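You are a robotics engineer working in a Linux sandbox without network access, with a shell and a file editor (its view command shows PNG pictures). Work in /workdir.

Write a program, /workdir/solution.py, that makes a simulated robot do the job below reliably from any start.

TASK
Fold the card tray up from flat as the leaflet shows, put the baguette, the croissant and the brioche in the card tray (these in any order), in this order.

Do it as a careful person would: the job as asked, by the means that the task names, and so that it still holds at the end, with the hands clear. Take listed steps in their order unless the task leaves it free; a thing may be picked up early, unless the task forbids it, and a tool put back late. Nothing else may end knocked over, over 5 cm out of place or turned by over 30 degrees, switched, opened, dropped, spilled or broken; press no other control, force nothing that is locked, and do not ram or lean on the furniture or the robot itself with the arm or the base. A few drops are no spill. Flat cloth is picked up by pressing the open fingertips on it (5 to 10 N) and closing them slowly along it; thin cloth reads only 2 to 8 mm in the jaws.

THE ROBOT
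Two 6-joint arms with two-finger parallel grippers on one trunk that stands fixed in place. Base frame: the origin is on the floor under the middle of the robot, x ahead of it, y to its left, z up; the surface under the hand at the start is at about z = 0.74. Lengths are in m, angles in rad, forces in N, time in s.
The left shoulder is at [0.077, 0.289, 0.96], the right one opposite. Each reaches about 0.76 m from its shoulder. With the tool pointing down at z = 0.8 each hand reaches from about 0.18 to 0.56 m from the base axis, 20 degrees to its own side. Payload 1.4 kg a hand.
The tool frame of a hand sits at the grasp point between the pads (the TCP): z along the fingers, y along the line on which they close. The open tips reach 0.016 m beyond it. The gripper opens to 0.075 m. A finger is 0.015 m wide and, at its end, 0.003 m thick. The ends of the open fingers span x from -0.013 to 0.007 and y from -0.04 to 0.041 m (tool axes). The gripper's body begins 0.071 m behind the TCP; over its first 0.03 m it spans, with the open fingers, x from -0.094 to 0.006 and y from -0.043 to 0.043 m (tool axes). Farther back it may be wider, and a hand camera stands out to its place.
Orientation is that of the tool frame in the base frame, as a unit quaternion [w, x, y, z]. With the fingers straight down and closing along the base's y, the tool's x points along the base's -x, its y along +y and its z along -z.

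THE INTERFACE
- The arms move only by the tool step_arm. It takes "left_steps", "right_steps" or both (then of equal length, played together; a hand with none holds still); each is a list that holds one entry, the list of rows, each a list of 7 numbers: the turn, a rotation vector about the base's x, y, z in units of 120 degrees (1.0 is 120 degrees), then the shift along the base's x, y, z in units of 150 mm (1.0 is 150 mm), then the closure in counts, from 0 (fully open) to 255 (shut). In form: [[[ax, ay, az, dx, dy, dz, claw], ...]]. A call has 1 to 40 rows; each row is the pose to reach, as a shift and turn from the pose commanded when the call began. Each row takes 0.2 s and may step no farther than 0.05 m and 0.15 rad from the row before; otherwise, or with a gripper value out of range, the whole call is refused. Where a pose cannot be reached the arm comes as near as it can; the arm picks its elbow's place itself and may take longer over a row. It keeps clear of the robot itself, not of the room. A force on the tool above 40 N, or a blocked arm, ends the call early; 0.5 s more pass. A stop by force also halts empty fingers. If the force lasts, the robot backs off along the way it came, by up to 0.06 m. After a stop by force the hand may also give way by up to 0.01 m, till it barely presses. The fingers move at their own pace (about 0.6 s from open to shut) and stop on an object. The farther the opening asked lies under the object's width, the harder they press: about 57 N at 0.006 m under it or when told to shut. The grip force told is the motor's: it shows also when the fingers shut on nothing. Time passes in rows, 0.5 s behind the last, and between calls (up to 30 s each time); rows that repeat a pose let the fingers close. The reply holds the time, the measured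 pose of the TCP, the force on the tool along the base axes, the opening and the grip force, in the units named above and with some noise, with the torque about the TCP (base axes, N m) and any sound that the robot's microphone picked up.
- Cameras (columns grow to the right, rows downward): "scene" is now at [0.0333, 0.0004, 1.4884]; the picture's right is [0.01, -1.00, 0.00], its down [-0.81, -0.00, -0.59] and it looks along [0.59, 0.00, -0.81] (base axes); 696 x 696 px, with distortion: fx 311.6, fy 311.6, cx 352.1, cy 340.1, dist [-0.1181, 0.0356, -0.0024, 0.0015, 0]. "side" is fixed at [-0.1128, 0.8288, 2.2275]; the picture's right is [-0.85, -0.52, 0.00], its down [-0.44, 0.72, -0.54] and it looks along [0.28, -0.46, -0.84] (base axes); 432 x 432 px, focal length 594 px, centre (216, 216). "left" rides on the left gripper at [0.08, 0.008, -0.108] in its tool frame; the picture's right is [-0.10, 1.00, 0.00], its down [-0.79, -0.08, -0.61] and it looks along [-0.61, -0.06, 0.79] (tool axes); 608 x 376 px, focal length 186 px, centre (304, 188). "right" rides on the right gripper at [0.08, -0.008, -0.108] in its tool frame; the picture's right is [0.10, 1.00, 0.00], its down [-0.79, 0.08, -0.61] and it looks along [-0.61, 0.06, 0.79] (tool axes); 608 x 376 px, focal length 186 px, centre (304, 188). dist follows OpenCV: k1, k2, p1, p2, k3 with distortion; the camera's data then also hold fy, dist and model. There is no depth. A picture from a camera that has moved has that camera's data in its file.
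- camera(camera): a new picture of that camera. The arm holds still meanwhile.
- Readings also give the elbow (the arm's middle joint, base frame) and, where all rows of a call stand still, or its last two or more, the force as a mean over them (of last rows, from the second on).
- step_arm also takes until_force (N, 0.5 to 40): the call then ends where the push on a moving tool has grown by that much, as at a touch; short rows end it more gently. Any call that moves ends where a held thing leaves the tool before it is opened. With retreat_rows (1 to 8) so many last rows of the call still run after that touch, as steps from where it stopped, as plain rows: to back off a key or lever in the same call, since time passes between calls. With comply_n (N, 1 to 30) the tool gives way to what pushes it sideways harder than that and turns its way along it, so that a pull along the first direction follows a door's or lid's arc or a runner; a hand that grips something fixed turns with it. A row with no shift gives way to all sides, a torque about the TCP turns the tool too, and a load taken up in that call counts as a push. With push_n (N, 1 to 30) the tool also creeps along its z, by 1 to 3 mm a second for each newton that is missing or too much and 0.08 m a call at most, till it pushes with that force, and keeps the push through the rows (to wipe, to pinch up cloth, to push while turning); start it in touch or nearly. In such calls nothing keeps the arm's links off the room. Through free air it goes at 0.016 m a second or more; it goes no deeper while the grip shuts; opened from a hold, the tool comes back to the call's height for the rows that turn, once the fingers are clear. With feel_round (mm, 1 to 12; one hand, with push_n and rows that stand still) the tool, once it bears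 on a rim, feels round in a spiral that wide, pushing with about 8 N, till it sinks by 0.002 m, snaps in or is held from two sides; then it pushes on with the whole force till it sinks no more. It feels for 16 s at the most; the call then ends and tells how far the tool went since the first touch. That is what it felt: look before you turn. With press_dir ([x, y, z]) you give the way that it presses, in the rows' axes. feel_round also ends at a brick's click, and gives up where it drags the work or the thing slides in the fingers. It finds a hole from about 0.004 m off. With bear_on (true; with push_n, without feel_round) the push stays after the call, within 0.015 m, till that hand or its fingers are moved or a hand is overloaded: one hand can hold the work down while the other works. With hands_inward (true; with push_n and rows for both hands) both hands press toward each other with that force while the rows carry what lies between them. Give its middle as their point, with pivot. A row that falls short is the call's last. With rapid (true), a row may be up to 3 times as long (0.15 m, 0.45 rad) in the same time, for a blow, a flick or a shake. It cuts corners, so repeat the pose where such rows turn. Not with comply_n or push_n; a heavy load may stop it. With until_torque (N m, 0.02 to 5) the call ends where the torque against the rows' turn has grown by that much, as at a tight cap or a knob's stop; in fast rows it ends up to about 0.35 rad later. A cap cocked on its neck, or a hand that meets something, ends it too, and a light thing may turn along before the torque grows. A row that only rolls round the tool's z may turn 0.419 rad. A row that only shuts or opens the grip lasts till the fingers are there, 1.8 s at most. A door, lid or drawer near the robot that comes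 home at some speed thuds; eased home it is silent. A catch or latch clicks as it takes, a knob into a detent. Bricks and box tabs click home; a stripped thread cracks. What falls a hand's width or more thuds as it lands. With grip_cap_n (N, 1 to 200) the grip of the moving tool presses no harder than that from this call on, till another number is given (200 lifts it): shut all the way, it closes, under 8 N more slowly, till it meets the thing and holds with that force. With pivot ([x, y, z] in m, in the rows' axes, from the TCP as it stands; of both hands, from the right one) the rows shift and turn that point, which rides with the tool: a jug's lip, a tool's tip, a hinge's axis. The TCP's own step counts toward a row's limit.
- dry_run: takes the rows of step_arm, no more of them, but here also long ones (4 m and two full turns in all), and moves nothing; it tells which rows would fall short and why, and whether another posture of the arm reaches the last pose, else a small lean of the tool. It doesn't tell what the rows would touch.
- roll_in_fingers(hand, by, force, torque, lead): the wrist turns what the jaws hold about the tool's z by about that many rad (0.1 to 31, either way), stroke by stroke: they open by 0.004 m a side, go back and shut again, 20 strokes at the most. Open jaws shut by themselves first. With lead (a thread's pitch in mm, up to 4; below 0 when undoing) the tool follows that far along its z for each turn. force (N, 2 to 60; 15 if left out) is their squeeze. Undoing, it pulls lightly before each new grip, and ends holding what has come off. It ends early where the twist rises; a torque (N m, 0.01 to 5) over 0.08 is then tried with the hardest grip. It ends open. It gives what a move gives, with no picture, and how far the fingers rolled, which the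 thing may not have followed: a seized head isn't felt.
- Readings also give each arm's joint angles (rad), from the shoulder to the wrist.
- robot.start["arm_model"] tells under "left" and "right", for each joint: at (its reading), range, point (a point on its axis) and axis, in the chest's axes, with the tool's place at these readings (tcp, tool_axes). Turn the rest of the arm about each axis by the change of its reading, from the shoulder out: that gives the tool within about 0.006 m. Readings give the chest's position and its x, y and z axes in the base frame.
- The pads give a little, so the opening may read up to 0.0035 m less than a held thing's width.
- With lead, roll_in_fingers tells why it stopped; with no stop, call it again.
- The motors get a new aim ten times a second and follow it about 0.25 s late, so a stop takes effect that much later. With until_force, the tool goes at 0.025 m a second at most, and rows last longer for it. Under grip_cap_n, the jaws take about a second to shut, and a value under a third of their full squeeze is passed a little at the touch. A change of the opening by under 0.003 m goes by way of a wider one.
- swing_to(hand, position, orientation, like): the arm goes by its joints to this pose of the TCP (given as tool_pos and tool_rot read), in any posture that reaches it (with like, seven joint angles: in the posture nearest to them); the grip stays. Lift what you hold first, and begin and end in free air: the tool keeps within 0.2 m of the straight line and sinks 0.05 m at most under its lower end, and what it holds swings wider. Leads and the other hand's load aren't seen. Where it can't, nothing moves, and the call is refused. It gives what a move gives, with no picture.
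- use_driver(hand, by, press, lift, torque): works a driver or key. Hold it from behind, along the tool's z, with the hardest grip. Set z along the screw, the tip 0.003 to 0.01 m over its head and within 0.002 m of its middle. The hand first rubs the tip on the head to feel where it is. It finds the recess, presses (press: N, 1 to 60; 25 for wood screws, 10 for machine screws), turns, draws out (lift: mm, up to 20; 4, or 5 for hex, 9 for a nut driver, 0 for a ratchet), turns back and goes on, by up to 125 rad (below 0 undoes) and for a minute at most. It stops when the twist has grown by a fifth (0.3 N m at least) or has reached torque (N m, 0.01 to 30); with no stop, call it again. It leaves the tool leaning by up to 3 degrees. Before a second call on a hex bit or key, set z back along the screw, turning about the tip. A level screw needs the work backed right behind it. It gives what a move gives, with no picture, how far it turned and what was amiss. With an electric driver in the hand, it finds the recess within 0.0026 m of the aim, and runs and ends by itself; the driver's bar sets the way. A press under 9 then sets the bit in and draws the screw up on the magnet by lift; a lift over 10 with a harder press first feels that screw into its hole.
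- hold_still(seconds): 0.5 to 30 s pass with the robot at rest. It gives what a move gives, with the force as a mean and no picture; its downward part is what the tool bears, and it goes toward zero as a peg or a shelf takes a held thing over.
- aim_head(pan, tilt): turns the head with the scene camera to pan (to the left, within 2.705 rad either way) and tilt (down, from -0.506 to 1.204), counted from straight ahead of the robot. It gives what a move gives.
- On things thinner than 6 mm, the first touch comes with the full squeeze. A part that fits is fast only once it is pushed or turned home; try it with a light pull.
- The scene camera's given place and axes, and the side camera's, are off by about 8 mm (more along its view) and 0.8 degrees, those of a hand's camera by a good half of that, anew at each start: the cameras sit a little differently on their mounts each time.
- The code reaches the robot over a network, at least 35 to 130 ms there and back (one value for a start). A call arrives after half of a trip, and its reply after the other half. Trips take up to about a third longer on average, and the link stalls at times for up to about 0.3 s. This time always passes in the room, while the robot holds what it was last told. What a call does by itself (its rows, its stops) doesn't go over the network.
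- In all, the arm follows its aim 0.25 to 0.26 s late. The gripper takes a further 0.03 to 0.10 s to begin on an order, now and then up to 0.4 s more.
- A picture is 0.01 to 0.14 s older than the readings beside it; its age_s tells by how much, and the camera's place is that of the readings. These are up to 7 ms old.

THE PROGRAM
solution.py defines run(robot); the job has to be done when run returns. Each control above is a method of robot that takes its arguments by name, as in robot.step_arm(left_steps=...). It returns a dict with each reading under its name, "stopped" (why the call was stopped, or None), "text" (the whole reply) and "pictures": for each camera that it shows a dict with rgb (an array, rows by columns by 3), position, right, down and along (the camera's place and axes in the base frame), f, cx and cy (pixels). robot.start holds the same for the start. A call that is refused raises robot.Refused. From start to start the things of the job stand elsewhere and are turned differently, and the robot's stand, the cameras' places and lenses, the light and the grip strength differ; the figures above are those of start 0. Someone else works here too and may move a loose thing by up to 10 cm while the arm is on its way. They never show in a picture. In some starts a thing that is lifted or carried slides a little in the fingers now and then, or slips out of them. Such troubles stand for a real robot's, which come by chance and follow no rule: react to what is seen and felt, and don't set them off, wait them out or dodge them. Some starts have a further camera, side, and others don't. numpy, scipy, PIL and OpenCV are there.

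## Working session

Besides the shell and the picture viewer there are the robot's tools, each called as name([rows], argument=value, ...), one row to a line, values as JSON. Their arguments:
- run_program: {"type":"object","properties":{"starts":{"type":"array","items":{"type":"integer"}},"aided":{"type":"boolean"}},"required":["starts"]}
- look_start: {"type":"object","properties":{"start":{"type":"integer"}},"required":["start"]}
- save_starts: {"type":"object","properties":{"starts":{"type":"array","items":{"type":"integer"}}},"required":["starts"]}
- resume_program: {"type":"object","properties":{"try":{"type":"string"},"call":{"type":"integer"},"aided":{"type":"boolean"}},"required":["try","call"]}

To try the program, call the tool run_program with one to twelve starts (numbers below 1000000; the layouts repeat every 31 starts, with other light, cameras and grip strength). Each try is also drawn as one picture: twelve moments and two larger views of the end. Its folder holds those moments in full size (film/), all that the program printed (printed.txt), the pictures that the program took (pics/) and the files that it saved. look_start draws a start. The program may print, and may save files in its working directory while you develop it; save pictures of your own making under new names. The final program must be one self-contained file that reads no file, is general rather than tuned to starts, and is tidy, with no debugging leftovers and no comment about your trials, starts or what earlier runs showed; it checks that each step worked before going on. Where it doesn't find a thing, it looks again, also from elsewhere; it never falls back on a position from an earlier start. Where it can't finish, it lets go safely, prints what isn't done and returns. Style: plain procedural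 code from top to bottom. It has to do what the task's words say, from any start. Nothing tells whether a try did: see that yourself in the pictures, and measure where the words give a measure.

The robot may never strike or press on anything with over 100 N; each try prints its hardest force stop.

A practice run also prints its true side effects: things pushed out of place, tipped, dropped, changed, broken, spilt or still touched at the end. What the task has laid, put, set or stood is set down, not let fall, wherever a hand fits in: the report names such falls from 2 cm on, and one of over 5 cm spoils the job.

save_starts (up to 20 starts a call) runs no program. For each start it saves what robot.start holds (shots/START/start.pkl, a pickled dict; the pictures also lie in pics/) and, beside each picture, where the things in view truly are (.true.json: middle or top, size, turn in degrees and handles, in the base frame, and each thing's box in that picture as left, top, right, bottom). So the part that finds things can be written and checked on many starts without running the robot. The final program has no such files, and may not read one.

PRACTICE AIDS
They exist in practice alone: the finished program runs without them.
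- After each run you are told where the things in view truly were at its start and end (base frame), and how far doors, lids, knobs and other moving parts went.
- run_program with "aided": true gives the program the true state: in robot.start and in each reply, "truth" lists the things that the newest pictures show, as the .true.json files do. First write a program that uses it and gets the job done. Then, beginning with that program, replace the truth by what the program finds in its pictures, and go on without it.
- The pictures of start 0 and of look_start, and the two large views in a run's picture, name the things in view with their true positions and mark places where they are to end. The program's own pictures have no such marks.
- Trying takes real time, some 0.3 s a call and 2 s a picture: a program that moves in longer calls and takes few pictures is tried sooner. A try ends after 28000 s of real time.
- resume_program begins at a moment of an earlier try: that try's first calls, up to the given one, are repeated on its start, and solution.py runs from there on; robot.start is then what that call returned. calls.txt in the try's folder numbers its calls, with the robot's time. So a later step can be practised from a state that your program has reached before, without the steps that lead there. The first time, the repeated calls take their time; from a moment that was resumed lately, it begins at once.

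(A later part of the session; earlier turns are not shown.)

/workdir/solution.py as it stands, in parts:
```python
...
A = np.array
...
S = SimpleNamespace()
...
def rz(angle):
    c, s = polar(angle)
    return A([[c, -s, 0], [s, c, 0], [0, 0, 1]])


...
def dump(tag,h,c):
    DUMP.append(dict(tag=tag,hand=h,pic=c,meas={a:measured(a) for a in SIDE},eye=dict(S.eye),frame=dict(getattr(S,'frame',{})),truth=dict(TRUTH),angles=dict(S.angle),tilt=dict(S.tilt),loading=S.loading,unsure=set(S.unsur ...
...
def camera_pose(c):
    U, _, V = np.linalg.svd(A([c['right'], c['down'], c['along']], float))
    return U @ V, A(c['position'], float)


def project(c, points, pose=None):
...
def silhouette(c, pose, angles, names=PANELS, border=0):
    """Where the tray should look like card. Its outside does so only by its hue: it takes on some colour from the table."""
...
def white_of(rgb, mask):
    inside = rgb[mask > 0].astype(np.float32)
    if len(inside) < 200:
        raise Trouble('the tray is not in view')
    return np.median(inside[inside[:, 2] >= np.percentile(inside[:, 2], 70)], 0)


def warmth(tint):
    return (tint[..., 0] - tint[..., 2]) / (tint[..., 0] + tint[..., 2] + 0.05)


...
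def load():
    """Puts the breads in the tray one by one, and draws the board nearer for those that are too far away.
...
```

```bash
cd /workdir; sed -n 278,296p runs/091_start3/log.txt | cut -c1-160; for d in runs/08[5-9]_start* runs/09*_start*; do [ -f $d/log.txt ] && awk -v d=$(basename $d) '/STEP/{on=($2=="fold_end"); h=$3; n=0} on&&/^ +meet/{m=$0} on&&/^ +push/{p=$0} on&&/^ +grip/{n++; if(n<=1) print d,h,substr(m,8,28),substr(p,8,28),$0}' $d/log.txt; done | cut -c1-130 | awk '{print}' | grep -v "091_start14\|091_start3 ('left" | awk '/\] 0\.0/ && !/Lo|Ro/ {print "FAIL",$0; next} {n++} END{print n,"ok"}'; ls runs/091_start12; cat runs/091_start12/*.txt | grep -i -n "broken" | head; grep -h -A9 "BREAD croissant" runs/08[5-9]_start*/log.txt runs/091_start*/log.txt | grep -E "gripped|touch" | awk '/gripped/{g=$(NF-1); f=$NF} /touch/&&g{print g,f,$0; g=""}' | cut -c1-130
```

```text
STEP fold_end ('right',)
plan 0.21 [0.    0.05  0.001] [-25.   0.   0.]
0 (0, 28)
   fit 254 301 0.005 [1.5 0.5 0.3] [2.3 5.8 6. ] [-4. -4. -4. -1.  3.  0.]
  locate left [0.3812 0.1437 0.7405] [-1.  -2.7 -0.6]
hold [-1.4 51.1  0.6] [2.6, 3.0, 16.9]
   fit 81 93 0.0 [ 1.2  0.1 -0.3] [ 6.6 -2.9  8. ] [-0. -6. -0.  1.  0.  2.]
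  locate right [0.3765 0.1522 0.7401] [ 0.9 -1.3 -3.7]
   down [108.6  -0.9] [-0.1 -5.5] 0.0 LBe=81
   meet [90.3  0.1] [-3.5 -4.1] 0.0 
   push [86.9  0.3] [-7.1 -3.1] 0.0 
   lift [85.8  8.4] [-10.4   1.2] 0.0 Rt=4 Ri=4
   rise [49.5 34.6] [0.1 1.6] 0.0 Rt=0 Ri=0
   free [97.  77.1] [0.4 3. ] 0.0 
   round [25.9 23. ] [-0.1 -1.5] 49.9 
   grip [42.1 32.5] [-0.1 -1.6] 0.0 
   free [11.7 95.6] [0.5 2.7] 29.9 
   down [105.1  -0.8] [-0.3 -4.9] 0.0 
   meet [91.3 -0.2] [-3.4 -3.7] 0.0 
FAIL 085_start0 ('left',)  [92.2 -0.1] [-4.1 -2.4] 0.0  [90.3 -0.8] [-8.1 -7.3] 0.0    grip [41.8 29.4] [-0.2  1.9] 1.2 Lt=84 Li=4
FAIL 085_start1 ('right',)  [89.6 -0.4] [-3.8 -3.6] 0.0  [88.6 -0.4] [-6.4 -4.4] 0.0    grip [40.3 30.8] [ 0.  -0.6] 1.0 Rt=83 Ri=4
FAIL 085_start1 ('left',)  [95.8 -0.6] [-5.8 -1.8] 0.0  [91.1 -1. ] [-8.3 -3.6] 0.0    grip [42.3 25.9] [-0.5  3.6] 1.0 Lt=84 Li=4
FAIL 085_start10 ('left',)  [94.7 -0.6] [-5.7 -0.4] 0.0  [89.2 -1. ] [-8.  -5.2] 0.0    grip [41.6 25.5] [-0.6  4.6] 1.0 Lt=84 Li=3
FAIL 085_start11 ('left',)  [98.4  0.2] [-5.4 -1.4] 0.0  [89.7 -0.8] [-8.1 -5.9] 0.0    grip [39.6 26.2] [0.3 3.5] 1.1 Lt=83 Li=5
FAIL 085_start13 ('left',)  [94.  -0.6] [-5.5 -1.8] 0.0  [90.1 -1.1] [-8.1 -6.2] 0.0    grip [41.9 26.7] [-0.7  3.4] 1.0 Lt=85 Li=3
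FAIL 085_start2 ('right',)  [97.3 -0. ] [-4.6 -5. ] 0.0  [89.4  0.2] [-7.7 -4.7] 0.0    grip [43.3 32.1] [-0.3 -1.4] 0.0 
FAIL 085_start2 ('left',)  [96.4 -1.1] [-5.9 -1.3] 0.0  [90.2 -0.7] [-8.  -1.9] 0.0    grip [41.3 27.3] [-0.4  2.6] 1.0 Rt=83 Ri=3
FAIL 085_start23 ('left',)  [96.5 -0.2] [-4.9 -1.9] 0.0  [90.  -0.3] [-8.  -2.4] 0.0    grip [40.3 26.8] [0.1 2.1] 1.1 Lt=81 Li=7
FAIL 085_start29 ('right',)  [89.7 -0.1] [-4.  -4.2] 0.0  [90.   0.1] [-6.8 -4.7] 0.0    grip [41.9 31.7] [-0.1 -1.3] 0.0 
FAIL 085_start7 ('right',)  [89.5 -0.1] [-3.2 -3.7] 0.0  [88.9  0.2] [-7.4 -2.9] 0.0    grip [40.6 30.6] [-0.  -0.9] 1.1 Rt=82 Ri=4
FAIL 086_start1 ('right',)  [90.2 -0.2] [-4.1 -4.2] 0.0  [88.4 -0.1] [-6.4 -4.6] 0.0    grip [40.3 29.9] [-0.1 -0.7] 1.0 Rt=83
FAIL 086_start1 ('left',)  [90.6 -0.7] [-4.7 -1.4] 0.0  [91.  -0.7] [-7.2 -3.6] 0.0    grip [42.3 29.2] [-0.6  1.7] 1.2 Lt=83 Li=4
FAIL 086_start19 ('left',)  [99.2  0.1] [-5.5 -1.9] 0.0  [89.1 -0.5] [-7.9 -3.9] 0.0    grip [40.8 27.1] [0.2 3.2] 1.1 Lt=80 Li=9
FAIL 086_start23 ('left',)  [96.1 -0.2] [-4.8 -1.6] 0.0  [91.  -0.4] [-8.3 -2. ] 0.0    grip [41.3 26.8] [0.1 3.6] 1.1 Lt=83 Li=6
FAIL 086_start24 ('right',)  [92.  -0.3] [-3.7 -4.1] 0.0  [87.5 -0. ] [-7.  -2.9] 0.0    grip [38.9 30.6] [ 0.6 -0.5] 1.1 Lt=83 Li=4
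FAIL 086_start24 ('left',)  [97.7 -0.3] [-5.3 -1.7] 0.0  [89.  -0.9] [-8.  -3.8] 0.0    grip [40.8 26.6] [0.  3.5] 1.1 Rt=83 Ri=5
FAIL 086_start28 ('right',)  [88.6 -0.1] [-3.8 -3.1] 0.0  [88.7 -0.1] [-6.5 -4.7] 0.0    grip [42.3 30.8] [-0.1 -1.6] 0.0 
FAIL 086_start28 ('left',)  [97.  -0.8] [-6.1 -1.7] 0.0  [89.9 -0.7] [-8.2 -3.5] 0.0    grip [41.3 26.1] [-0.4  3.6] 1.0 Lt=85
FAIL 086_start4 ('left',)  [92.  -0.4] [-5. -1.] 0.0   [89.3 -0.4] [-7.9 -1.9] 0.0    grip [40.  26.4] [0.3 3.3] 0.9 Lt=83 Li=6
FAIL 086_start7 ('left',)  [100.5  -0.1] [-5.7 -2. ] 0  [93.4 -0.4] [-8.8 -2.5] 0.0    grip [41.7 26.6] [-0.1  3.8] 1.1 Lt=84 Li=4
FAIL 086_start8 ('left',)  [98.4 -0.2] [-5.4 -1.8] 0.0  [89.4 -1.1] [-7.9 -4.7] 0.0    grip [40.  27.3] [0.2 3.1] 1.1 Lt=83 Li=5
FAIL 091_start12 ('left',)  [96.8 -1.2] [-5.9 -1.3] 0.0  [92.1 -1.1] [-8.4 -2.1] 0.0    grip [42.4 25.6] [-0.5  3. ] 1.1 Lt=85
FAIL 091_start15 ('right',)  [99.5 -0.5] [-5.3 -4.9] 0.0  [89.7  0.3] [-7.8 -3.4] 0.0    grip [42.5 26.5] [0.1 0.4] 0.0 
FAIL 091_start15 ('left',)  [99.6  0.1] [-5.7 -2.3] 0.0  [89.4 -0.3] [-8.1 -3.7] 0.0    grip [39.5 23.2] [0.3 6.2] 1.2 Rt=83 Ri=5
FAIL 091_start17 ('right',)  [91.7 -0.1] [-3.9 -4.1] 0.0  [88.8 -0. ] [-7.6 -3.7] 0.0    grip [39.4 30.3] [ 0.3 -0.5] 1.0 Rt=85 Ri=4
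FAIL 091_start17 ('left',)  [99.1 -0.3] [-6.6 -2.3] 0.0  [90.7 -0.6] [-8.3 -3.7] 0.0    grip [41.3 26.7] [-0.5  3.1] 1.0 Lt=84 Li=3
FAIL 091_start18 ('left',)  [101.   -0.4] [-5.9 -2.4] 0  [91.4 -0.8] [-8.5 -4.9] 0.0    grip [40.2 25.6] [-0.2  4. ] 1.1 Lt=85 Li=3
FAIL 091_start23 ('left',)  [95.4 -0.2] [-4.8 -1. ] 0.0  [90.6  0. ] [-8.2 -1.6] 0.0    grip [40.2 26.4] [0.3 4.8] 1.1 Lt=84 Li=4
FAIL 091_start27 ('right',)  [96.3 -0.1] [-4.3 -4.5] 0.0  [85.9  0.5] [-6.9 -3.4] 0.0    grip [38.3 31.4] [ 0.2 -1.3] 1.1 Lt=80 Li=5
FAIL 091_start27 ('left',)  [96.9 -0.3] [-6.  -1.9] 0.0  [91.  -0.5] [-8.3 -3.4] 0.0    grip [40.9 26.4] [-0.4  3.6] 1.1 Rt=83
FAIL 091_start3 ('right',)  [99.3 -0.2] [-5.3 -5.5] 0.0  [87.5  0.7] [-7.5 -4.5] 0.0    grip [42.2 26.8] [0.1 0.3] 0.0 
FAIL 091_start3 ('right',)  [90.3  0.1] [-3.5 -4.1] 0.0  [86.9  0.3] [-7.1 -3.1] 0.0    grip [42.1 32.5] [-0.1 -1.6] 0.0 
FAIL 091_start5 ('left',)  [93.2 -1. ] [-5.3 -3. ] 0.0  [91.3 -0.8] [-8.4 -2.7] 0.0    grip [43.7 24. ] [-0.9  4.5] 1.0 Lt=85
FAIL 091_start6 ('right',)  [102.5  -0. ] [-5.8 -6.2] 0  [87.3  0.5] [-7.3 -4. ] 0.0    grip [43.  27.3] [0.3 0.7] 0.0 
FAIL 091_start6 ('right',)  [88.5 -0.1] [-3.6 -3.1] 0.0  [88.4 -0.2] [-6.3 -4.2] 0.0    grip [41.3 31.3] [ 0.1 -0.7] 0.0 
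28 ok
calls.txt
dump.pkl
film
film.png
log.txt
pics
printed.txt
see_319.png
see_323.png
see_329.png
see_340.png
see_344.png
see_351.png
see_362.png
see_366.png
see_372.png
solution.py
0.0451 2.5   touch [  75.8 -377.     8.2] [  85.678  -377.5058   13.    ] 0.0747 [-7.1, -0.3, 6.1]
0.0414 5.0   touch [  -5.3 -317.3    9. ] [   1.5733 -313.5519   13.    ] 0.0746 [-0.6, -1.2, 8.5]
0.0437 3.0   touch [  13.2 -341.2    7.8] [  19.637  -341.3998   13.    ] 0.075 [-0.7, 0.0, 6.0]
0.0414 5.1   touch [  38.4 -215.4   19.3] [  40.3715 -217.7795   16.8817] 0.075 [-7.6, 4.3, 6.5]
0.0419 4.8   touch [ 218.2 -339.    27. ] [ 224.3278 -335.8214   24.1392] 0.075 [-8.8, -1.2, 9.9]
0.0391 3.1   touch [-38.9  59.8   3.6] [-38.9719  58.4798   2.    ] 0.0744 [0.4, -0.5, 9.3]
0.0449 2.6   touch [ 194.6 -286.9   15.8] [ 204.0078 -286.8381   24.4754] 0.0748 [-8.1, -1.9, 3.5]
0.0428 14.1   touch [ 112.9 -344.2   13.1] [ 117.4699 -344.2136   16.5809] 0.0746 [-2.8, -0.1, 7.8]
0.0444 2.6   touch [ 163.7 -369.5    9.4] [ 171.0048 -365.9116   13.    ] 0.0747 [-5.6, -2.2, 5.7]
0.0438 3.3   touch [ -31.  -276.3   10. ] [ -24.1323 -272.9887   13.    ] 0.0748 [-0.5, -1.4, 7.2]
0.0408 7.1   touch [ 220.7 -403.    20.5] [ 226.9948 -399.0473   22.8273] 0.075 [-9.1, -0.9, 6.9]
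0.0405 10.8   touch [ 156.8 -234.9   12.9] [ 164.1859 -233.8873   16.768 ] 0.0751 [0.5, 1.5, 7.5]
0.0448 2.7   touch [  66.4 -328.9    7. ] [  74.0747 -327.6605   13.    ] 0.0749 [-2.1, 1.1, 5.6]
0.0446 2.2   touch [  57.2 -274.     7.3] [  63.16   -273.5372   13.    ] 0.0747 [-1.4, 0.8, 4.7]
0.0439 3.6   touch [-34.2  53.6   2.7] [-32.4763  53.9831   2.    ] 0.0749 [1.6, -1.6, 9.2]
0.044 3.1   touch [ 171.5 -287.3   18. ] [ 177.5106 -283.3674   20.7208] 0.0749 [-8.7, -2.1, 8.2]
0.0418 4.7   touch [  25.2 -215.2   19.4] [  27.2936 -217.8319   16.8817] 0.0748 [-5.8, 2.2, 6.0]
0.044 3.0   touch [  93.1 -403.7   24.3] [  96.5435 -404.643    18.9726] 0.0749 [-8.6, 5.7, 8.7]
0.0439 3.6   touch [ 190.6 -292.8   21.2] [ 193.9401 -292.8666   28.1042] 0.0749 [-8.5, -1.9, 4.4]
0.0161 0.2   touch [ 147.5 -301.1   14.8] [ 147.0111 -298.3889   20.4947] 0.0745 [-6.6, -0.9, 3.1]
0.0421 0.6   touch [ 185.1 -247.5   13.8] [ 190.7031 -242.5615   20.1226] 0.0751 [-8.0, -3.3, 4.6]
```

```bash
cd /workdir; for k in 3 15 18 6 27; do echo == $k; grep -B4 "robot's body" runs/091_start$k/log.txt | cut -c1-170 | head -14; done; grep -B7 "robot's body" runs/091_start15/log.txt | tail -9 | cut -c1-170; for d in runs/086_start* runs/09*_start*; do [ -f $d/log.txt ] && awk -v d=$(basename $d) '/STEP/{on=($2=="fold_end"&&$3~/right/); n=0; getline; getline; s=$1} on&&/^ +lift/{m=$0} on&&/^ +rise/{n++; if(n<=2) print d,s,m,$0}' $d/log.txt; done | cut -c1-150
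```

```text
== 3
  locate right [0.3672 0.152  0.7459] [ 1.  -1.1 -3.2]
hold [ 17.7 -90.9  -0.5] [1.3, -3.4, 18.1]
   fit 252 304 0.0 [ 0.1 -0.  -0.2] [0.2 1.  1.8] []
  locate left [0.3744 0.1445 0.7402] [-0.1 -2.8  0.2]
  NOTE left hand out of reach, approached as far as the arm can: row 8 (row 8: the arm would meet the robot's body; short by 0.004 m and 0.0 rad)
--
  locate right [0.3661 0.1512 0.7459] [ 1.  -0.9 -3.2]
hold [ 16.2 -90.9  -0.3] [2.0, -2.3, 18.0]
   fit 245 287 0.001 [ 0.1 -0.   0.1] [0.3 1.  0.4] []
  locate left [0.3734 0.1436 0.7398] [-0.2 -2.7  0.1]
  NOTE left hand out of reach, approached as far as the arm can: row 8 (row 8: the arm would meet the robot's body; short by 0.004 m and 0.0 rad)
== 15
hold [ 17.3 -92.5  -0.6] [0.7, -2.1, 17.4]
   fit 171 187 0.0 [-0.   0.1 -0.4] [ 0.5 -0.2  0.4] []
  locate left [0.3715 0.1132 0.7411] [-0.5 -2.7  0.4]
  nudge left 0.094
  NOTE left hand out of reach, approached as far as the arm can: row 5 (row 5: the arm would meet the robot's body; short by 0.003 m and 0.0 rad)
--
  nudge right 0.074
  nudge right 0.074
  nudge right 0.074
  nudge right 0.074
  NOTE right hand out of reach, approached as far as the arm can: row 2 (row 2: the arm would meet the robot's body; short by 0.006 m and 0.017 rad)
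--
  nudge right 0.074
  nudge right 0.074
== 18
  locate right [0.3724 0.1218 0.7412] [-0.8  0.7  0.9]
hold [ 16.4 -92.    0.9] [4.0, -2.0, 18.9]
   fit 211 249 0.0 [ 0.3 -0.1  0.2] [2.3 0.3 0. ] []
  locate left [0.3713 0.1217 0.7401] [ 0.4 -0.3 -1.2]
  NOTE left hand out of reach, approached as far as the arm can: row 7 (row 7: the arm would meet the robot's body; short by 0.003 m and 0.0 rad)
--
  locate right [0.3717 0.121  0.7411] [-1.   0.9  0.9]
hold [ 18.1 -92.7   0.7] [2.1, -2.0, 17.8]
   fit 208 245 0.0 [ 0.1  0.  -0.2] [ 1.8  0.4 -0.1] []
  locate left [0.371  0.121  0.7402] [ 0.3 -0.4 -1. ]
  NOTE left hand out of reach, approached as far as the arm can: row 8 (row 8: the arm would meet the robot's body; short by 0.004 m and 0.0 rad)
== 6
  nudge right 0.084
  nudge right 0.084
  nudge right 0.084
  nudge right 0.084
  NOTE right hand out of reach, approached as far as the arm can: row 31 (row 31: the arm would meet the robot's body; short by 0.009 m and 0.0 rad)
--
  nudge left 0.075
  nudge left 0.075
  nudge left 0.077
  nudge left 0.077
  NOTE left hand out of reach, approached as far as the arm can: row 3 (row 3: the arm would meet the robot's body; short by 0.005 m and 0.017 rad)
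== 27
  nudge right 0.099
  nudge right 0.099
  nudge right 0.099
  nudge right 0.099
  NOTE right hand out of reach, approached as far as the arm can: row 1 (row 1: the arm would meet the robot's body; short by 0.025 m and 0.017 rad)
--
   fit 209 302 0.009 [ 0.2 -0.   0.2] [-11.3  -1.2  -4.1] []
  locate left [0.3893 0.1088 0.7426] [-3.9 -2.7  0.1]
  nudge right 0.063
  nudge right 0.084
  nudge right 0.084
  nudge right 0.084
  nudge right 0.084
  NOTE right hand out of reach, approached as far as the arm can: row 6 (row 6: the arm would meet the robot's body; short by 0.009 m and 0.017 rad)
086_start1 0    lift [88.2  4.1] [-10.6   2.2] 0.0 Rt=2 Ri=3    rise [48.7 31.6] [0.4 2.8] 0.0 Ro=2 Rt=86
086_start16 10    lift [88.  4.] [-10.4   2.8] 0.0 Lt=2 Li=2    rise [52.4 32.2] [0.2 2.8] 0.0 Lo=4 Lt=79
086_start19 0    lift [88.9  4.7] [-10.6   3.1] 0.0 Rt=3 Ri=3    rise [53.4 31.9] [0.2 2.4] 0.0 Ro=2 Rt=81 Ri=2
086_start22 0    lift [89.   8.4] [-11.7   1.6] 0.0 Rt=6 Ri=6    rise [54.4 33.9] [0.5 2.6] 0.0 Ro=1 Rt=81 Ri=2
086_start23 0    lift [86.6  6.3] [-10.4   2.1] 0.0 Rt=3 Ri=3    rise [51.2 34.4] [-0.1  1.7] 0.0 RBe=80 Ro=5 Rt=76
086_start24 0    lift [87.1  4.8] [-10.2   2.9] 0.0 Lt=2 Li=2    rise [54.8 35.5] [0.1 2.2] 0.0 Lo=2 Lt=74
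086_start28 0    lift [87.7  7.8] [-10.5   0.6] 0.0 Rt=4 Ri=4    rise [49. 36.] [0.5 1.6] 0.0 Rt=0 Ri=0
086_start28 0    lift [88.2  5.4] [-10.5   1.7] 0.0 Rt=3 Ri=3    rise [51.1 35.1] [0.1 2. ] 0.0 Ro=2 Rt=83 Ri=2
086_start29 0    lift [88.8  5. ] [-11.5   3.1] 0.0 Rt=2 Ri=2    rise [49.8 32.9] [0.1 2.5] 0.0 Ro=2 Rt=84
086_start4 0    lift [89.1  4.5] [-10.5   2.2] 0.0 Rt=2 Ri=2    rise [49.8 33.9] [0.4 1.8] 0.0 Ro=2 Rt=85
086_start7 0    lift [88.4  6. ] [-10.6   1.8] 0.0 Rt=3 Ri=3    rise [51.4 33.4] [0.2 2.8] 0.0 Ro=4 Rt=80
086_start8 0    lift [87.2  7.2] [-10.5   1.4] 0.0 Rt=4 Ri=4    rise [48.2 34.4] [0.1 2.3] 0.0 Ro=2 Rt=83 Ri=2
091_start12 0    lift [86.8  5.1] [-10.2   2.3] 0.0 Rt=3 Ri=3    rise [49.2 33. ] [0.2 2.9] 0.0 Ro=5 Rt=80
091_start14 0    lift [89.1  7.8] [-11.    0.2] 0.0 Lt=5 Li=5    rise [52.8 32.2] [0.2 1.6] 0.0 Lo=2 Lt=83 Li=2
091_start15 0    lift [89.2  3.1] [-11.3   4.8] 0.0     rise [51.9 31.5] [0.8 4.3] 0.0 
091_start15 0    lift [89.5  3.6] [-11.3   4.6] 0.0     rise [53.3 31.5] [0.7 4.2] 0.0 Lt=81 Li=3
091_start17 0    lift [88.1  4.9] [-11.6   3.2] 0.0 Rt=2 Ri=2    rise [51.2 35.7] [0.4 2.2] 0.0 Ro=2 Rt=82
091_start18 0    lift [86.5  5.6] [-10.2   2.3] 0.0 Rt=3 Ri=3    rise [53.2 33.4] [0.5 3.2] 0.0 Ro=2 Rt=79 Ri=2
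091_start21 0    lift [88.7  2.6] [-11.4   4.3] 0.0     rise [55.6 31. ] [-0.1  4.4] 0.0 Lo=2 Lt=79 Li=2
091_start23 0    lift [86.8  5. ] [-10.4   2.3] 0.0 Rt=2 Ri=2    rise [51.3 34. ] [0.1 2. ] 0.0 Ro=3 Rt=77
091_start27 0    lift [85.7  6.1] [-10.    2.2] 0.0 Lt=3 Li=3    rise [54.8 35. ] [0.  2.1] 0.0 Lo=3 Lt=72
091_start3 10    lift [87.1  2.8] [-10.9   4.6] 0.0     rise [50.  30.4] [0.5 3. ] 0.0 
091_start3 10    lift [87.4  4.2] [-11.1   3.4] 0.0     rise [49.3 30. ] [0.4 3.9] 0.0 
091_start3 0    lift [85.8  8.4] [-10.4   1.2] 0.0 Rt=4 Ri=4    rise [49.5 34.6] [0.1 1.6] 0.0 Rt=0 Ri=0
091_start3 0    lift [86.5  7.3] [-10.5   1.3] 0.0 Rt=4 Ri=4    rise [53.  33.5] [-0.   1.5] 0.0 Ro=5 Rt=74 Ri=2
091_start5 0    lift [87.8  3. ] [-10.4   3.4] 0.0 Rt=2 Ri=2    rise [51.9 30. ] [0.2 3.6] 0.0 Ro=2 Rt=82
091_start6 10    lift [86.5  3. ] [-10.7   4.4] 0.0     rise [49.7 30.9] [0.5 3.6] 0.0 RBe=80
091_start6 10    lift [87.1  2.3] [-10.7   4.9] 0.0     rise [51.6 30.9] [0.4 3.2] 0.0 RBe=81
091_start6 0    lift [87.9  5.5] [-10.3   2.1] 0.0 Rt=2 Ri=2    rise [52.6 33.7] [0.2 1.9] 0.0 Rt=-0 Ri=0
091_start6 0    lift [88.   5.8] [-10.4   2.4] 0.0 Rt=3 Ri=3    rise [51.9 32.8] [0.3 2.5] 0.0 RBe=83 Ro=3 Rt=80
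```

```bash
cd /workdir; grep -rh -i "would" runs/05*/printed.txt runs/05*/log.txt runs/06*/log.txt 2>/dev/null | cut -c1-420 | awk '!s[substr($0,1,18)]++' | head -12; grep -n "dry_run" -A12 dev/fake.py | head -30; grep -B12 -m1 "joint 4" runs/091_start9/log.txt | cut -c1-200; grep -A14 -m1 "joint 4" runs/091_start9/log.txt | cut -c1-200
```

```text
["left hand would fall short: row 1 (row 1: the arm would meet the robot's body; short by 0.055 m and 0.087 rad; no clear posture reaches the last pose from here; it does with the tool turned by [-0.017", "left hand would fall short: row 1 (row 1: the arm would meet the robot's body; short by 0.108 m and 0.105 rad; no clear posture reaches the last pose from here)", "left hand would fall short: row 1 (row 1: the arm 
  NOTE left hand out of reach, approached as far as the arm can: row 5 (row 5: the arm would meet the robot's body; short by 0.006 m and 0.017 rad)
  NOTE right hand out of reach, approached as far as the arm can: row 26 (row 26: the arm would meet the robot's body; short by 0.02 m and 0.0 rad)
13:    def dry_run(s,**k): return dict(text="")
14-    def hold_still(s,**k): return s.reply()
15-    def aim_head(s,**k): return s.reply()
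16-    def camera(s,camera): return dict(pictures={camera:dict(s.start['pictures'][camera])})
17-def locate(h,u=()): pass
18-def roll_flap(*a): return True
19-def raise_wall(*a): return True
20-def pinch_end(*a): S.clicks=2; return True
21-def tip_up_wall(*a): pass
22-def calibrate(h): S.eye[h]=0
23-def flush(): pass
24-def dump(*a): pass
25-_s=survey
  locate right [0.3658 0.1577 0.7465] [ 1.6 -1.  -1.7]
hold [ 17.  -92.1  -0.9] [2.5, -1.3, 18.6]
   fit 203 223 0.0 [-0.3 -0.3 -0.1] [ 1.5  4.6 -4. ] []
  locate left [0.368  0.1466 0.7433] [ 0.7  6.4 -0.7]
   down [98.2 -0.1] [ 0.5 -7.4] 0.0 
   meet [88.7 -1.5] [-6.2  0.1] 0.0 
   push [82.6 -0.6] [-8.  -6.3] 0.0 
   lift [75.   6.4] [-10.2   1.9] 0.0 F=2 LFe=4
   rise [56.8 53.9] [-0.3  1.1] 0.0 LFe=13
   free [91.5 80.7] [0.3 2.2] 0.0 
   shut 11,3.5 47,5.2 w 35.7 roll 3 [-5.  0.  3.] 46.8 19.4 LFe=15
   rolled 0,19.5 22,47.5 w 35.7 roll 52 [-3. -1.  7.] 46.8 18.9 F=50 LFe=9
  NOTE left hand out of reach, approached as far as the arm can: row 3 (row 3: joint 4 at its end (1 is at the shoulder); short by 0.007 m and 0.017 rad)
  NOTE left hand out of reach, approached as far as the arm can: row 3 (row 3: joint 4 at its end (1 is at the shoulder); short by 0.007 m and 0.017 rad)
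TROUBLE fold_wall a pose is out of reach
  NOTE left hand out of reach, approached as far as the arm can: row 1 (row 1: joint 4 at its end (1 is at the shoulder); short by 0.031 m and 0.017 rad)
TROUBLE fold_wall a pose is out of reach
  NOTE left hand out of reach, approached as far as the arm can: row 1 (row 1: joint 4 at its end (1 is at the shoulder); short by 0.044 m and 0.017 rad)
TROUBLE fold_wall a pose is out of reach
  NOTE left hand out of reach, approached as far as the arm can: row 1 (row 1: joint 4 at its end (1 is at the shoulder); short by 0.031 m and 0.017 rad)
TROUBLE fold_wall a pose is out of reach
  NOTE left hand out of reach, approached as far as the arm can: row 1 (row 1: joint 4 at its end (1 is at the shoulder); short by 0.03 m and 0.017 rad)
TROUBLE fold_wall a pose is out of reach
  NOTE left hand out of reach, approached as far as the arm can: row 1 (row 1: joint 4 at its end (1 is at the shoulder); short by 0.03 m and 0.017 rad)
TROUBLE fold_wall a pose is out of reach
```

```bash
cd /workdir; cat dev/head.py | head -40; tail -22 runs/091_start21/log.txt | cut -c1-160; cat runs/091_start12/printed.txt | tail -5
```

```text
import sys,pickle,glob,json,copy; exec(open('/workdir/solution.py').read())
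import re
def park(h): pass
def dump(*a): pass
def ang(*a): pass
class R:
    def camera(s,camera): return dict(pictures={'scene':dict(s.c)})
    def aim_head(s,**k): raise Trouble('no fit')
def note(r): pass
def one(run,every=1):
    D=pickle.load(open(run+'/dump.pkl','rb')); js=json.load(open(sorted(glob.glob(run+'/pics/*scene.json'))[0]))
    bias=A([float(v) for v in re.search(r'bias \[(.*?)\]',open(run+'/log.txt').read()).group(1).split()])
    S.__dict__.clear(); S.robot=R(); S.clicks=0; S.head_turned=False; S.bias=bias; S.tray=None; S.height={h:0 for h in SIDE}; out=[]; last=None
    for i,d in enumerate(d for d in D if d['tag']=='scene'):
        T=d['truth']; t=T['card tray']; key=(tuple(t['centre']),tuple(d['angles'].values()),tuple(T['baguette']['centre']),tuple(T['croissant']['centre']),tuple(T['brioche']['centre']))
        if key==last or abs(d['pic']['along'][1]-js['along'][1])>0.02: continue
        last=key; S.angle=dict(d['angles']); S.loading=d['loading']; S.unsure=d['unsure']; S.robot.c={**d['pic'],'position':js['position']}
        if S.tray: S.tray=A(t['centre'])+[0.03,0.03,0],S.tray[1]
        LOG.clear()
        try: c=survey()
        except Trouble: out.append(('FAIL',i)); continue
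        stage=sum(v>0 for v in S.angle.values()); e=(S.tray[0]-t['centre'])[:2]*1000; ey=(yaw_of(S.tray[1])-t['yaw']+180)%180-90
        z=re.findall(r'\[(.*?)\]',[l for l in LOG if 'fit' in l][-1])[1].split()[2]
        b=[]
        if S.loading or not out:
            for n,(m,y) in find_breads(c).items(): b.append(((S.tray[0]+S.tray[1]@m-T[n]['centre'])[:2]*1000).round().astype(int).tolist())
        out.append((stage,e.round().astype(int).tolist(),round(float(ey),1),z,b))
    return out
if __name__=='__main__':
  for k in sys.argv[1:]:
    o=one('/workdir/runs/'+(k if '_' in k else '085_start'+k)); print(k); seen=set()
    for r in o:
        if r[0]==12 or r[0] not in seen or r[0]=='FAIL' or max(map(abs,r[1]))>15: print('  ',*r)
        seen.add(r[0])
   fit 36 40 0.147 [-0.   0.  -1.1] [11.5 -3.6 -0. ] []
TROUBLE load the tray is not to be seen
   fit 63 81 0.152 [-0.   0.  -0.1] [11.6 -4.4 -0. ] []
   fit 73 90 0.152 [-0.   0.  -0.4] [10.3 -2.1 -0. ] []
   fit 41 48 0.147 [ 0.   0.  -0.6] [12.1 -3.8  0. ] []
   fit 39 49 0.149 [ 0.  -0.   3.7] [9.5 4.6 0. ] []
TROUBLE load the tray is not to be seen
   fit 53 57 0.145 [-0.   0.  -0.4] [12.3 -4.6 -0. ] []
   fit 53 64 0.15 [-0.   0.  -0.6] [10.5 -1.9 -0. ] []
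   fit 74 84 0.15 [-0.   0.  -0.3] [11.4 -3.5 -0. ] []
   fit 18 22 0.147 [ 0.  -0.   1.6] [10.8  7.9  0. ] []
TROUBLE load the tray is not to be seen
   fit 61 72 0.15 [-0.   0.  -0.3] [12.1 -4.6 -0. ] []
   fit 63 80 0.154 [0.  0.  0.2] [9.9 5.7 0. ] []
   fit 47 54 0.149 [-0.  0. -0.] [11.6 -4.4 -0. ] []
   fit 16 16 0.148 [-0.   0.  -0.8] [11.9 -4.  -0. ] []
TROUBLE load the tray is not to be seen
   fit 37 40 0.15 [-0.   0.  -0.1] [11.7 -5.3 -0. ] []
   fit 100 124 0.154 [0.1 0.  0.4] [9.6 5.4 0. ] []
   fit 44 48 0.148 [-0.   0.  -0.2] [12.  -4.5 -0. ] []
   fit 18 19 0.153 [ 0.  -0.  -0.7] [11.5 -2.7  0. ] []
TROUBLE load the tray is not to be seen
Done: the tray is folded and the breads are in it.
```

```bash
cd /workdir; cat > dev/w21.py <<'E'
import sys,pickle; exec(open('/workdir/solution.py').read())
tiles=[]
for run in sys.argv[1:]:
    D=[d for d in pickle.load(open('/workdir/runs/'+run+'/dump.pkl','rb')) if d['tag']=='scene' and d['loading']]
    d=[x for x in D if abs(x['pic']['along'][1])<0.02 and abs(x['pic']['along'][2]+0.81)<0.02][-1]; c=d['pic']; t=d['truth']['card tray']
    S.loading=True; S.angle=d['angles']; S.unsure=set()
    axes,place=camera_pose(c); T=rz((t['yaw']+180)%180-90); o=A(t['centre'])
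    pose=(axes@T,T.T@(place-o)); c['white']=white_of(c['rgb'],silhouette(c,pose,S.angle))
    hue=warmth(c['rgb']/c['white']); x,y=project(c,np.zeros(3),pose).astype(int); cut=(slice(y-60,y+60),slice(x-75,x+75))
    print(run,c['white'],'wood hue',np.percentile(hue[y-60:y-48,x-60:x+60],[10,50,90]).round(2),'tray',np.percentile(hue[silhouette(c,pose,S.angle)>0],[10,30,50,70]).round(2))
    tiles.append(np.vstack([c['rgb'][cut][...,::-1],cv2.applyColorMap(np.uint8(np.clip(hue[cut]/0.4,0,1)*255),cv2.COLORMAP_JET)]))
cv2.imwrite('/workdir/dev/w21.png',cv2.resize(np.hstack(tiles),None,fx=2,fy=2))
E
python3 dev/w21.py 091_start21 091_start12 091_start17 091_start18 091_start23
```

```text
091_start21 [137. 128. 109.] wood hue [0.15 0.17 0.18] tray [-0.08 -0.06 -0.01  0.15]Traceback (most recent call last):
  File "/workdir/dev/w21.py", line 5, in <module>
    d=[x for x in D if abs(x['pic']['along'][1])<0.02 and abs(x['pic']['along'][2]+0.81)<0.02][-1]; c=d['pic']; t=d['truth']['card tray']
      ~~~~~~~~~~~~~~~~~~~~~~~~~~~~~~~~~~~~~~~~~~~~~~~~~~~~~~~~~~~~~~~~~~~~~~~~~~~~~~~~~~~~~~~~^^^^
IndexError: list index out of range
```

View /workdir/dev/w21.png

```text
The path /workdir/dev/w21.png does not exist. Please provide a valid path.
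```

```bash
cd /workdir; sed -i "s/d=\[x for x in D if abs(x\['pic'\]\['along'\]\[1\])<0.02 and abs(x\['pic'\]\['along'\]\[2\]+0.81)<0.02\]\[-1\]/d=[x for x in D if abs(x['pic']['along'][1])<0.08 and abs(x['pic']['along'][2]+0.81)<0.06][-1]/" dev/w21.py; python3 dev/w21.py 091_start21 091_start12 091_start17 091_start18 091_start23
```

```text
091_start21 [137. 128. 109.] wood hue [0.15 0.17 0.18] tray [-0.08 -0.06 -0.01  0.15]
091_start12 [122. 121. 114.] wood hue [0.17 0.18 0.2 ] tray [-0.06 -0.04  0.06  0.15]
091_start17 [106. 101.  91.] wood hue [0.18 0.2  0.22] tray [-0.04 -0.03  0.04  0.19]Traceback (most recent call last):
  File "/workdir/dev/w21.py", line 5, in <module>
    d=[x for x in D if abs(x['pic']['along'][1])<0.08 and abs(x['pic']['along'][2]+0.81)<0.06][-1]; c=d['pic']; t=d['truth']['card tray']
      ~~~~~~~~~~~~~~~~~~~~~~~~~~~~~~~~~~~~~~~~~~~~~~~~~~~~~~~~~~~~~~~~~~~~~~~~~~~~~~~~~~~~~~~~^^^^
IndexError: list index out of range
```

View /workdir/dev/w21.png

```text
The path /workdir/dev/w21.png does not exist. Please provide a valid path.
```

```bash
cd /workdir; sed -i "s/if abs(x\['pic'\]\['along'\]\[1\])<0.08 and abs(x\['pic'\]\['along'\]\[2\]+0.81)<0.06//" dev/w21.py; python3 dev/w21.py 091_start21 091_start12 091_start17 091_start18 091_start23
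```

```text
091_start21 [135. 127. 109.] wood hue [0.16 0.17 0.19] tray [-0.07 -0.05  0.    0.15]
091_start12 [122. 121. 114.] wood hue [0.17 0.18 0.2 ] tray [-0.06 -0.04  0.06  0.15]
091_start17 [106. 101.  91.] wood hue [0.18 0.2  0.22] tray [-0.04 -0.03  0.04  0.19]
091_start18 [110. 110. 100.] wood hue [0.19 0.21 0.23] tray [-0.03 -0.01  0.04  0.2 ]
091_start23 [113. 104.  93.] wood hue [0.14 0.16 0.17] tray [-0.08 -0.05  0.02  0.15]
```

View /workdir/dev/w21.png

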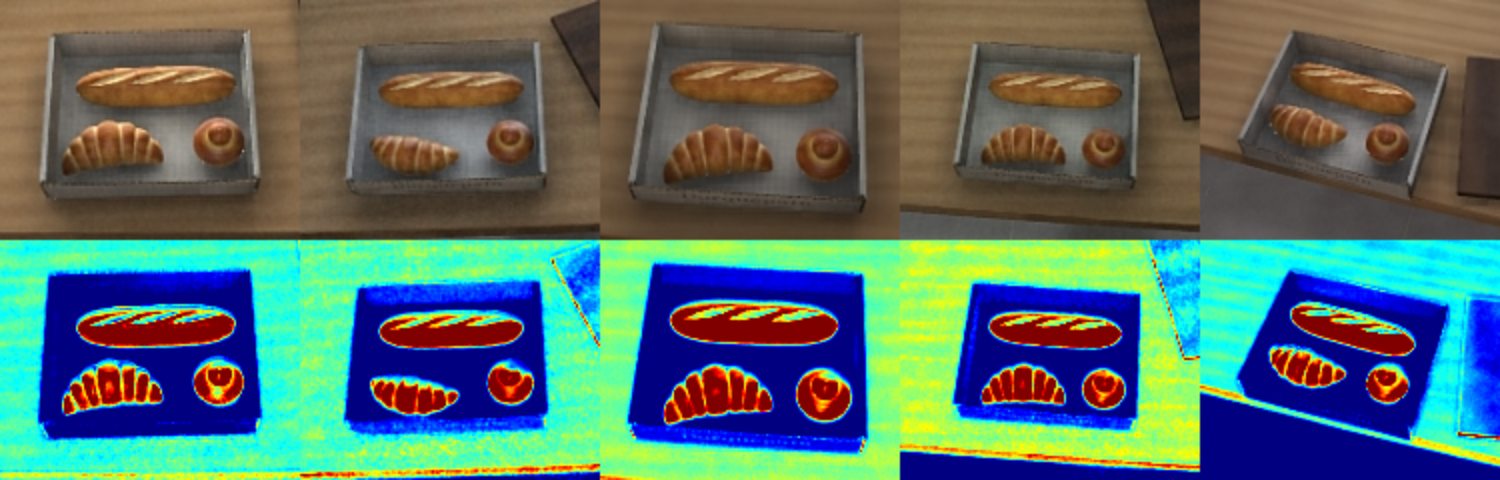

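```bash
cd /workdir; cat > dev/w12.py <<'E'
import pickle,cv2,numpy as np
D=[d for d in pickle.load(open('/workdir/runs/091_start12/dump.pkl','rb')) if d['tag']=='bread']
for d in D[3:6]: print(d['truth'].get('croissant'))
cv2.imwrite('/workdir/dev/w21.png',np.hstack([cv2.resize(d['pic']['rgb'][110:330,190:420,::-1],None,fx=2,fy=2) for d in D[3:6]]))
E
python3 dev/w12.py; grep -h -A14 "BREAD croissant" runs/086_start*/log.txt runs/091_start*/log.txt | grep -E "BREAD|gripped|touch|let go" | awk '/BREAD/{if(s)print s; s=""; on=($2=="croissant")} on&&/gripped/{s=s" g"$(NF-1)"/"$NF} on&&/touch/{match($0,/\] 0\.[0-9]+ \[/); s=s" t"substr($0,RSTART+2,RLENGTH-4)} END{print s}'
```

```text
{'name': 'croissant', 'centre': [0.55, -0.163, 0.771], 'size': [0.051, 0.111, 0.037], 'yaw': 21.0, 'tilt': 0, 'foot_top_z': [0.752, 0.789]}
{'name': 'croissant', 'centre': [0.55, -0.163, 0.771], 'size': [0.051, 0.111, 0.037], 'yaw': 21.0, 'tilt': 0, 'foot_top_z': [0.752, 0.789]}
{'name': 'croissant', 'centre': [0.351, 0.11, 0.839], 'size': [0.051, 0.111, 0.037], 'yaw': 174.0, 'tilt': 5, 'foot_top_z': [0.816, 0.863]}
 t0.075 g0.0451/2.5 g0.0451/3.2 t0.0451
 t0.0747 g0.0414/5.1 g0.0414/5.0 t0.0414
 t0.0746 g0.0435/2.6 g0.0437/3.0 t0.0419
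 t0.075 g0.0414/5.1 g0.0414/4.8 t0.0417
 t0.075 g0.0419/4.8 g0.0419/5.1 t0.0419
 t0.075 g0.0391/3.1 g0.0393/4.0 t0.0391
 t0.0744 g0.0449/2.7 g0.0449/2.6 t0.0449
 t0.0748 g0.0428/14.1 g0.0391/4.4 g0.0398/6.1
 t0.0746 g0.0444/2.7 g0.0444/2.6 t0.0409
 t0.0747 g0.0438/3.5 g0.0438/3.3 t0.0438
 t0.0748 g0.0408/7.1 g0.0405/6.0 t0.0405
 t0.075 g0.0405/10.8 g0.0378/4.0 g0.0378/4.0
 t0.0751 g0.0448/2.7 g0.0448/2.7 t0.0354
 t0.0749 g0.0446/2.2 g0.0446/2.5 t0.0446
 t0.0747 g0.0439/3.2 g0.0439/3.6 t0.0441
 t0.0749 g0.044/3.1 g0.044/3.0 t0.0441
 t0.0749 g0.0418/4.7 t0.0418
 t0.0748 g0.044/3.0 g0.044/3.3 t0.044
 t0.0749 g0.0439/3.8 g0.0439/3.6 t0.0433
 t0.0749 g0.0161/0.2 g0.0/23.9 g0.0/24.4
 t0.0745 g0.0421/0.6 g0.0394/6.1 g0.0394/5.8
 t0.0751 g0.0451/3.2 g0.0451/3.6 t0.0451
```

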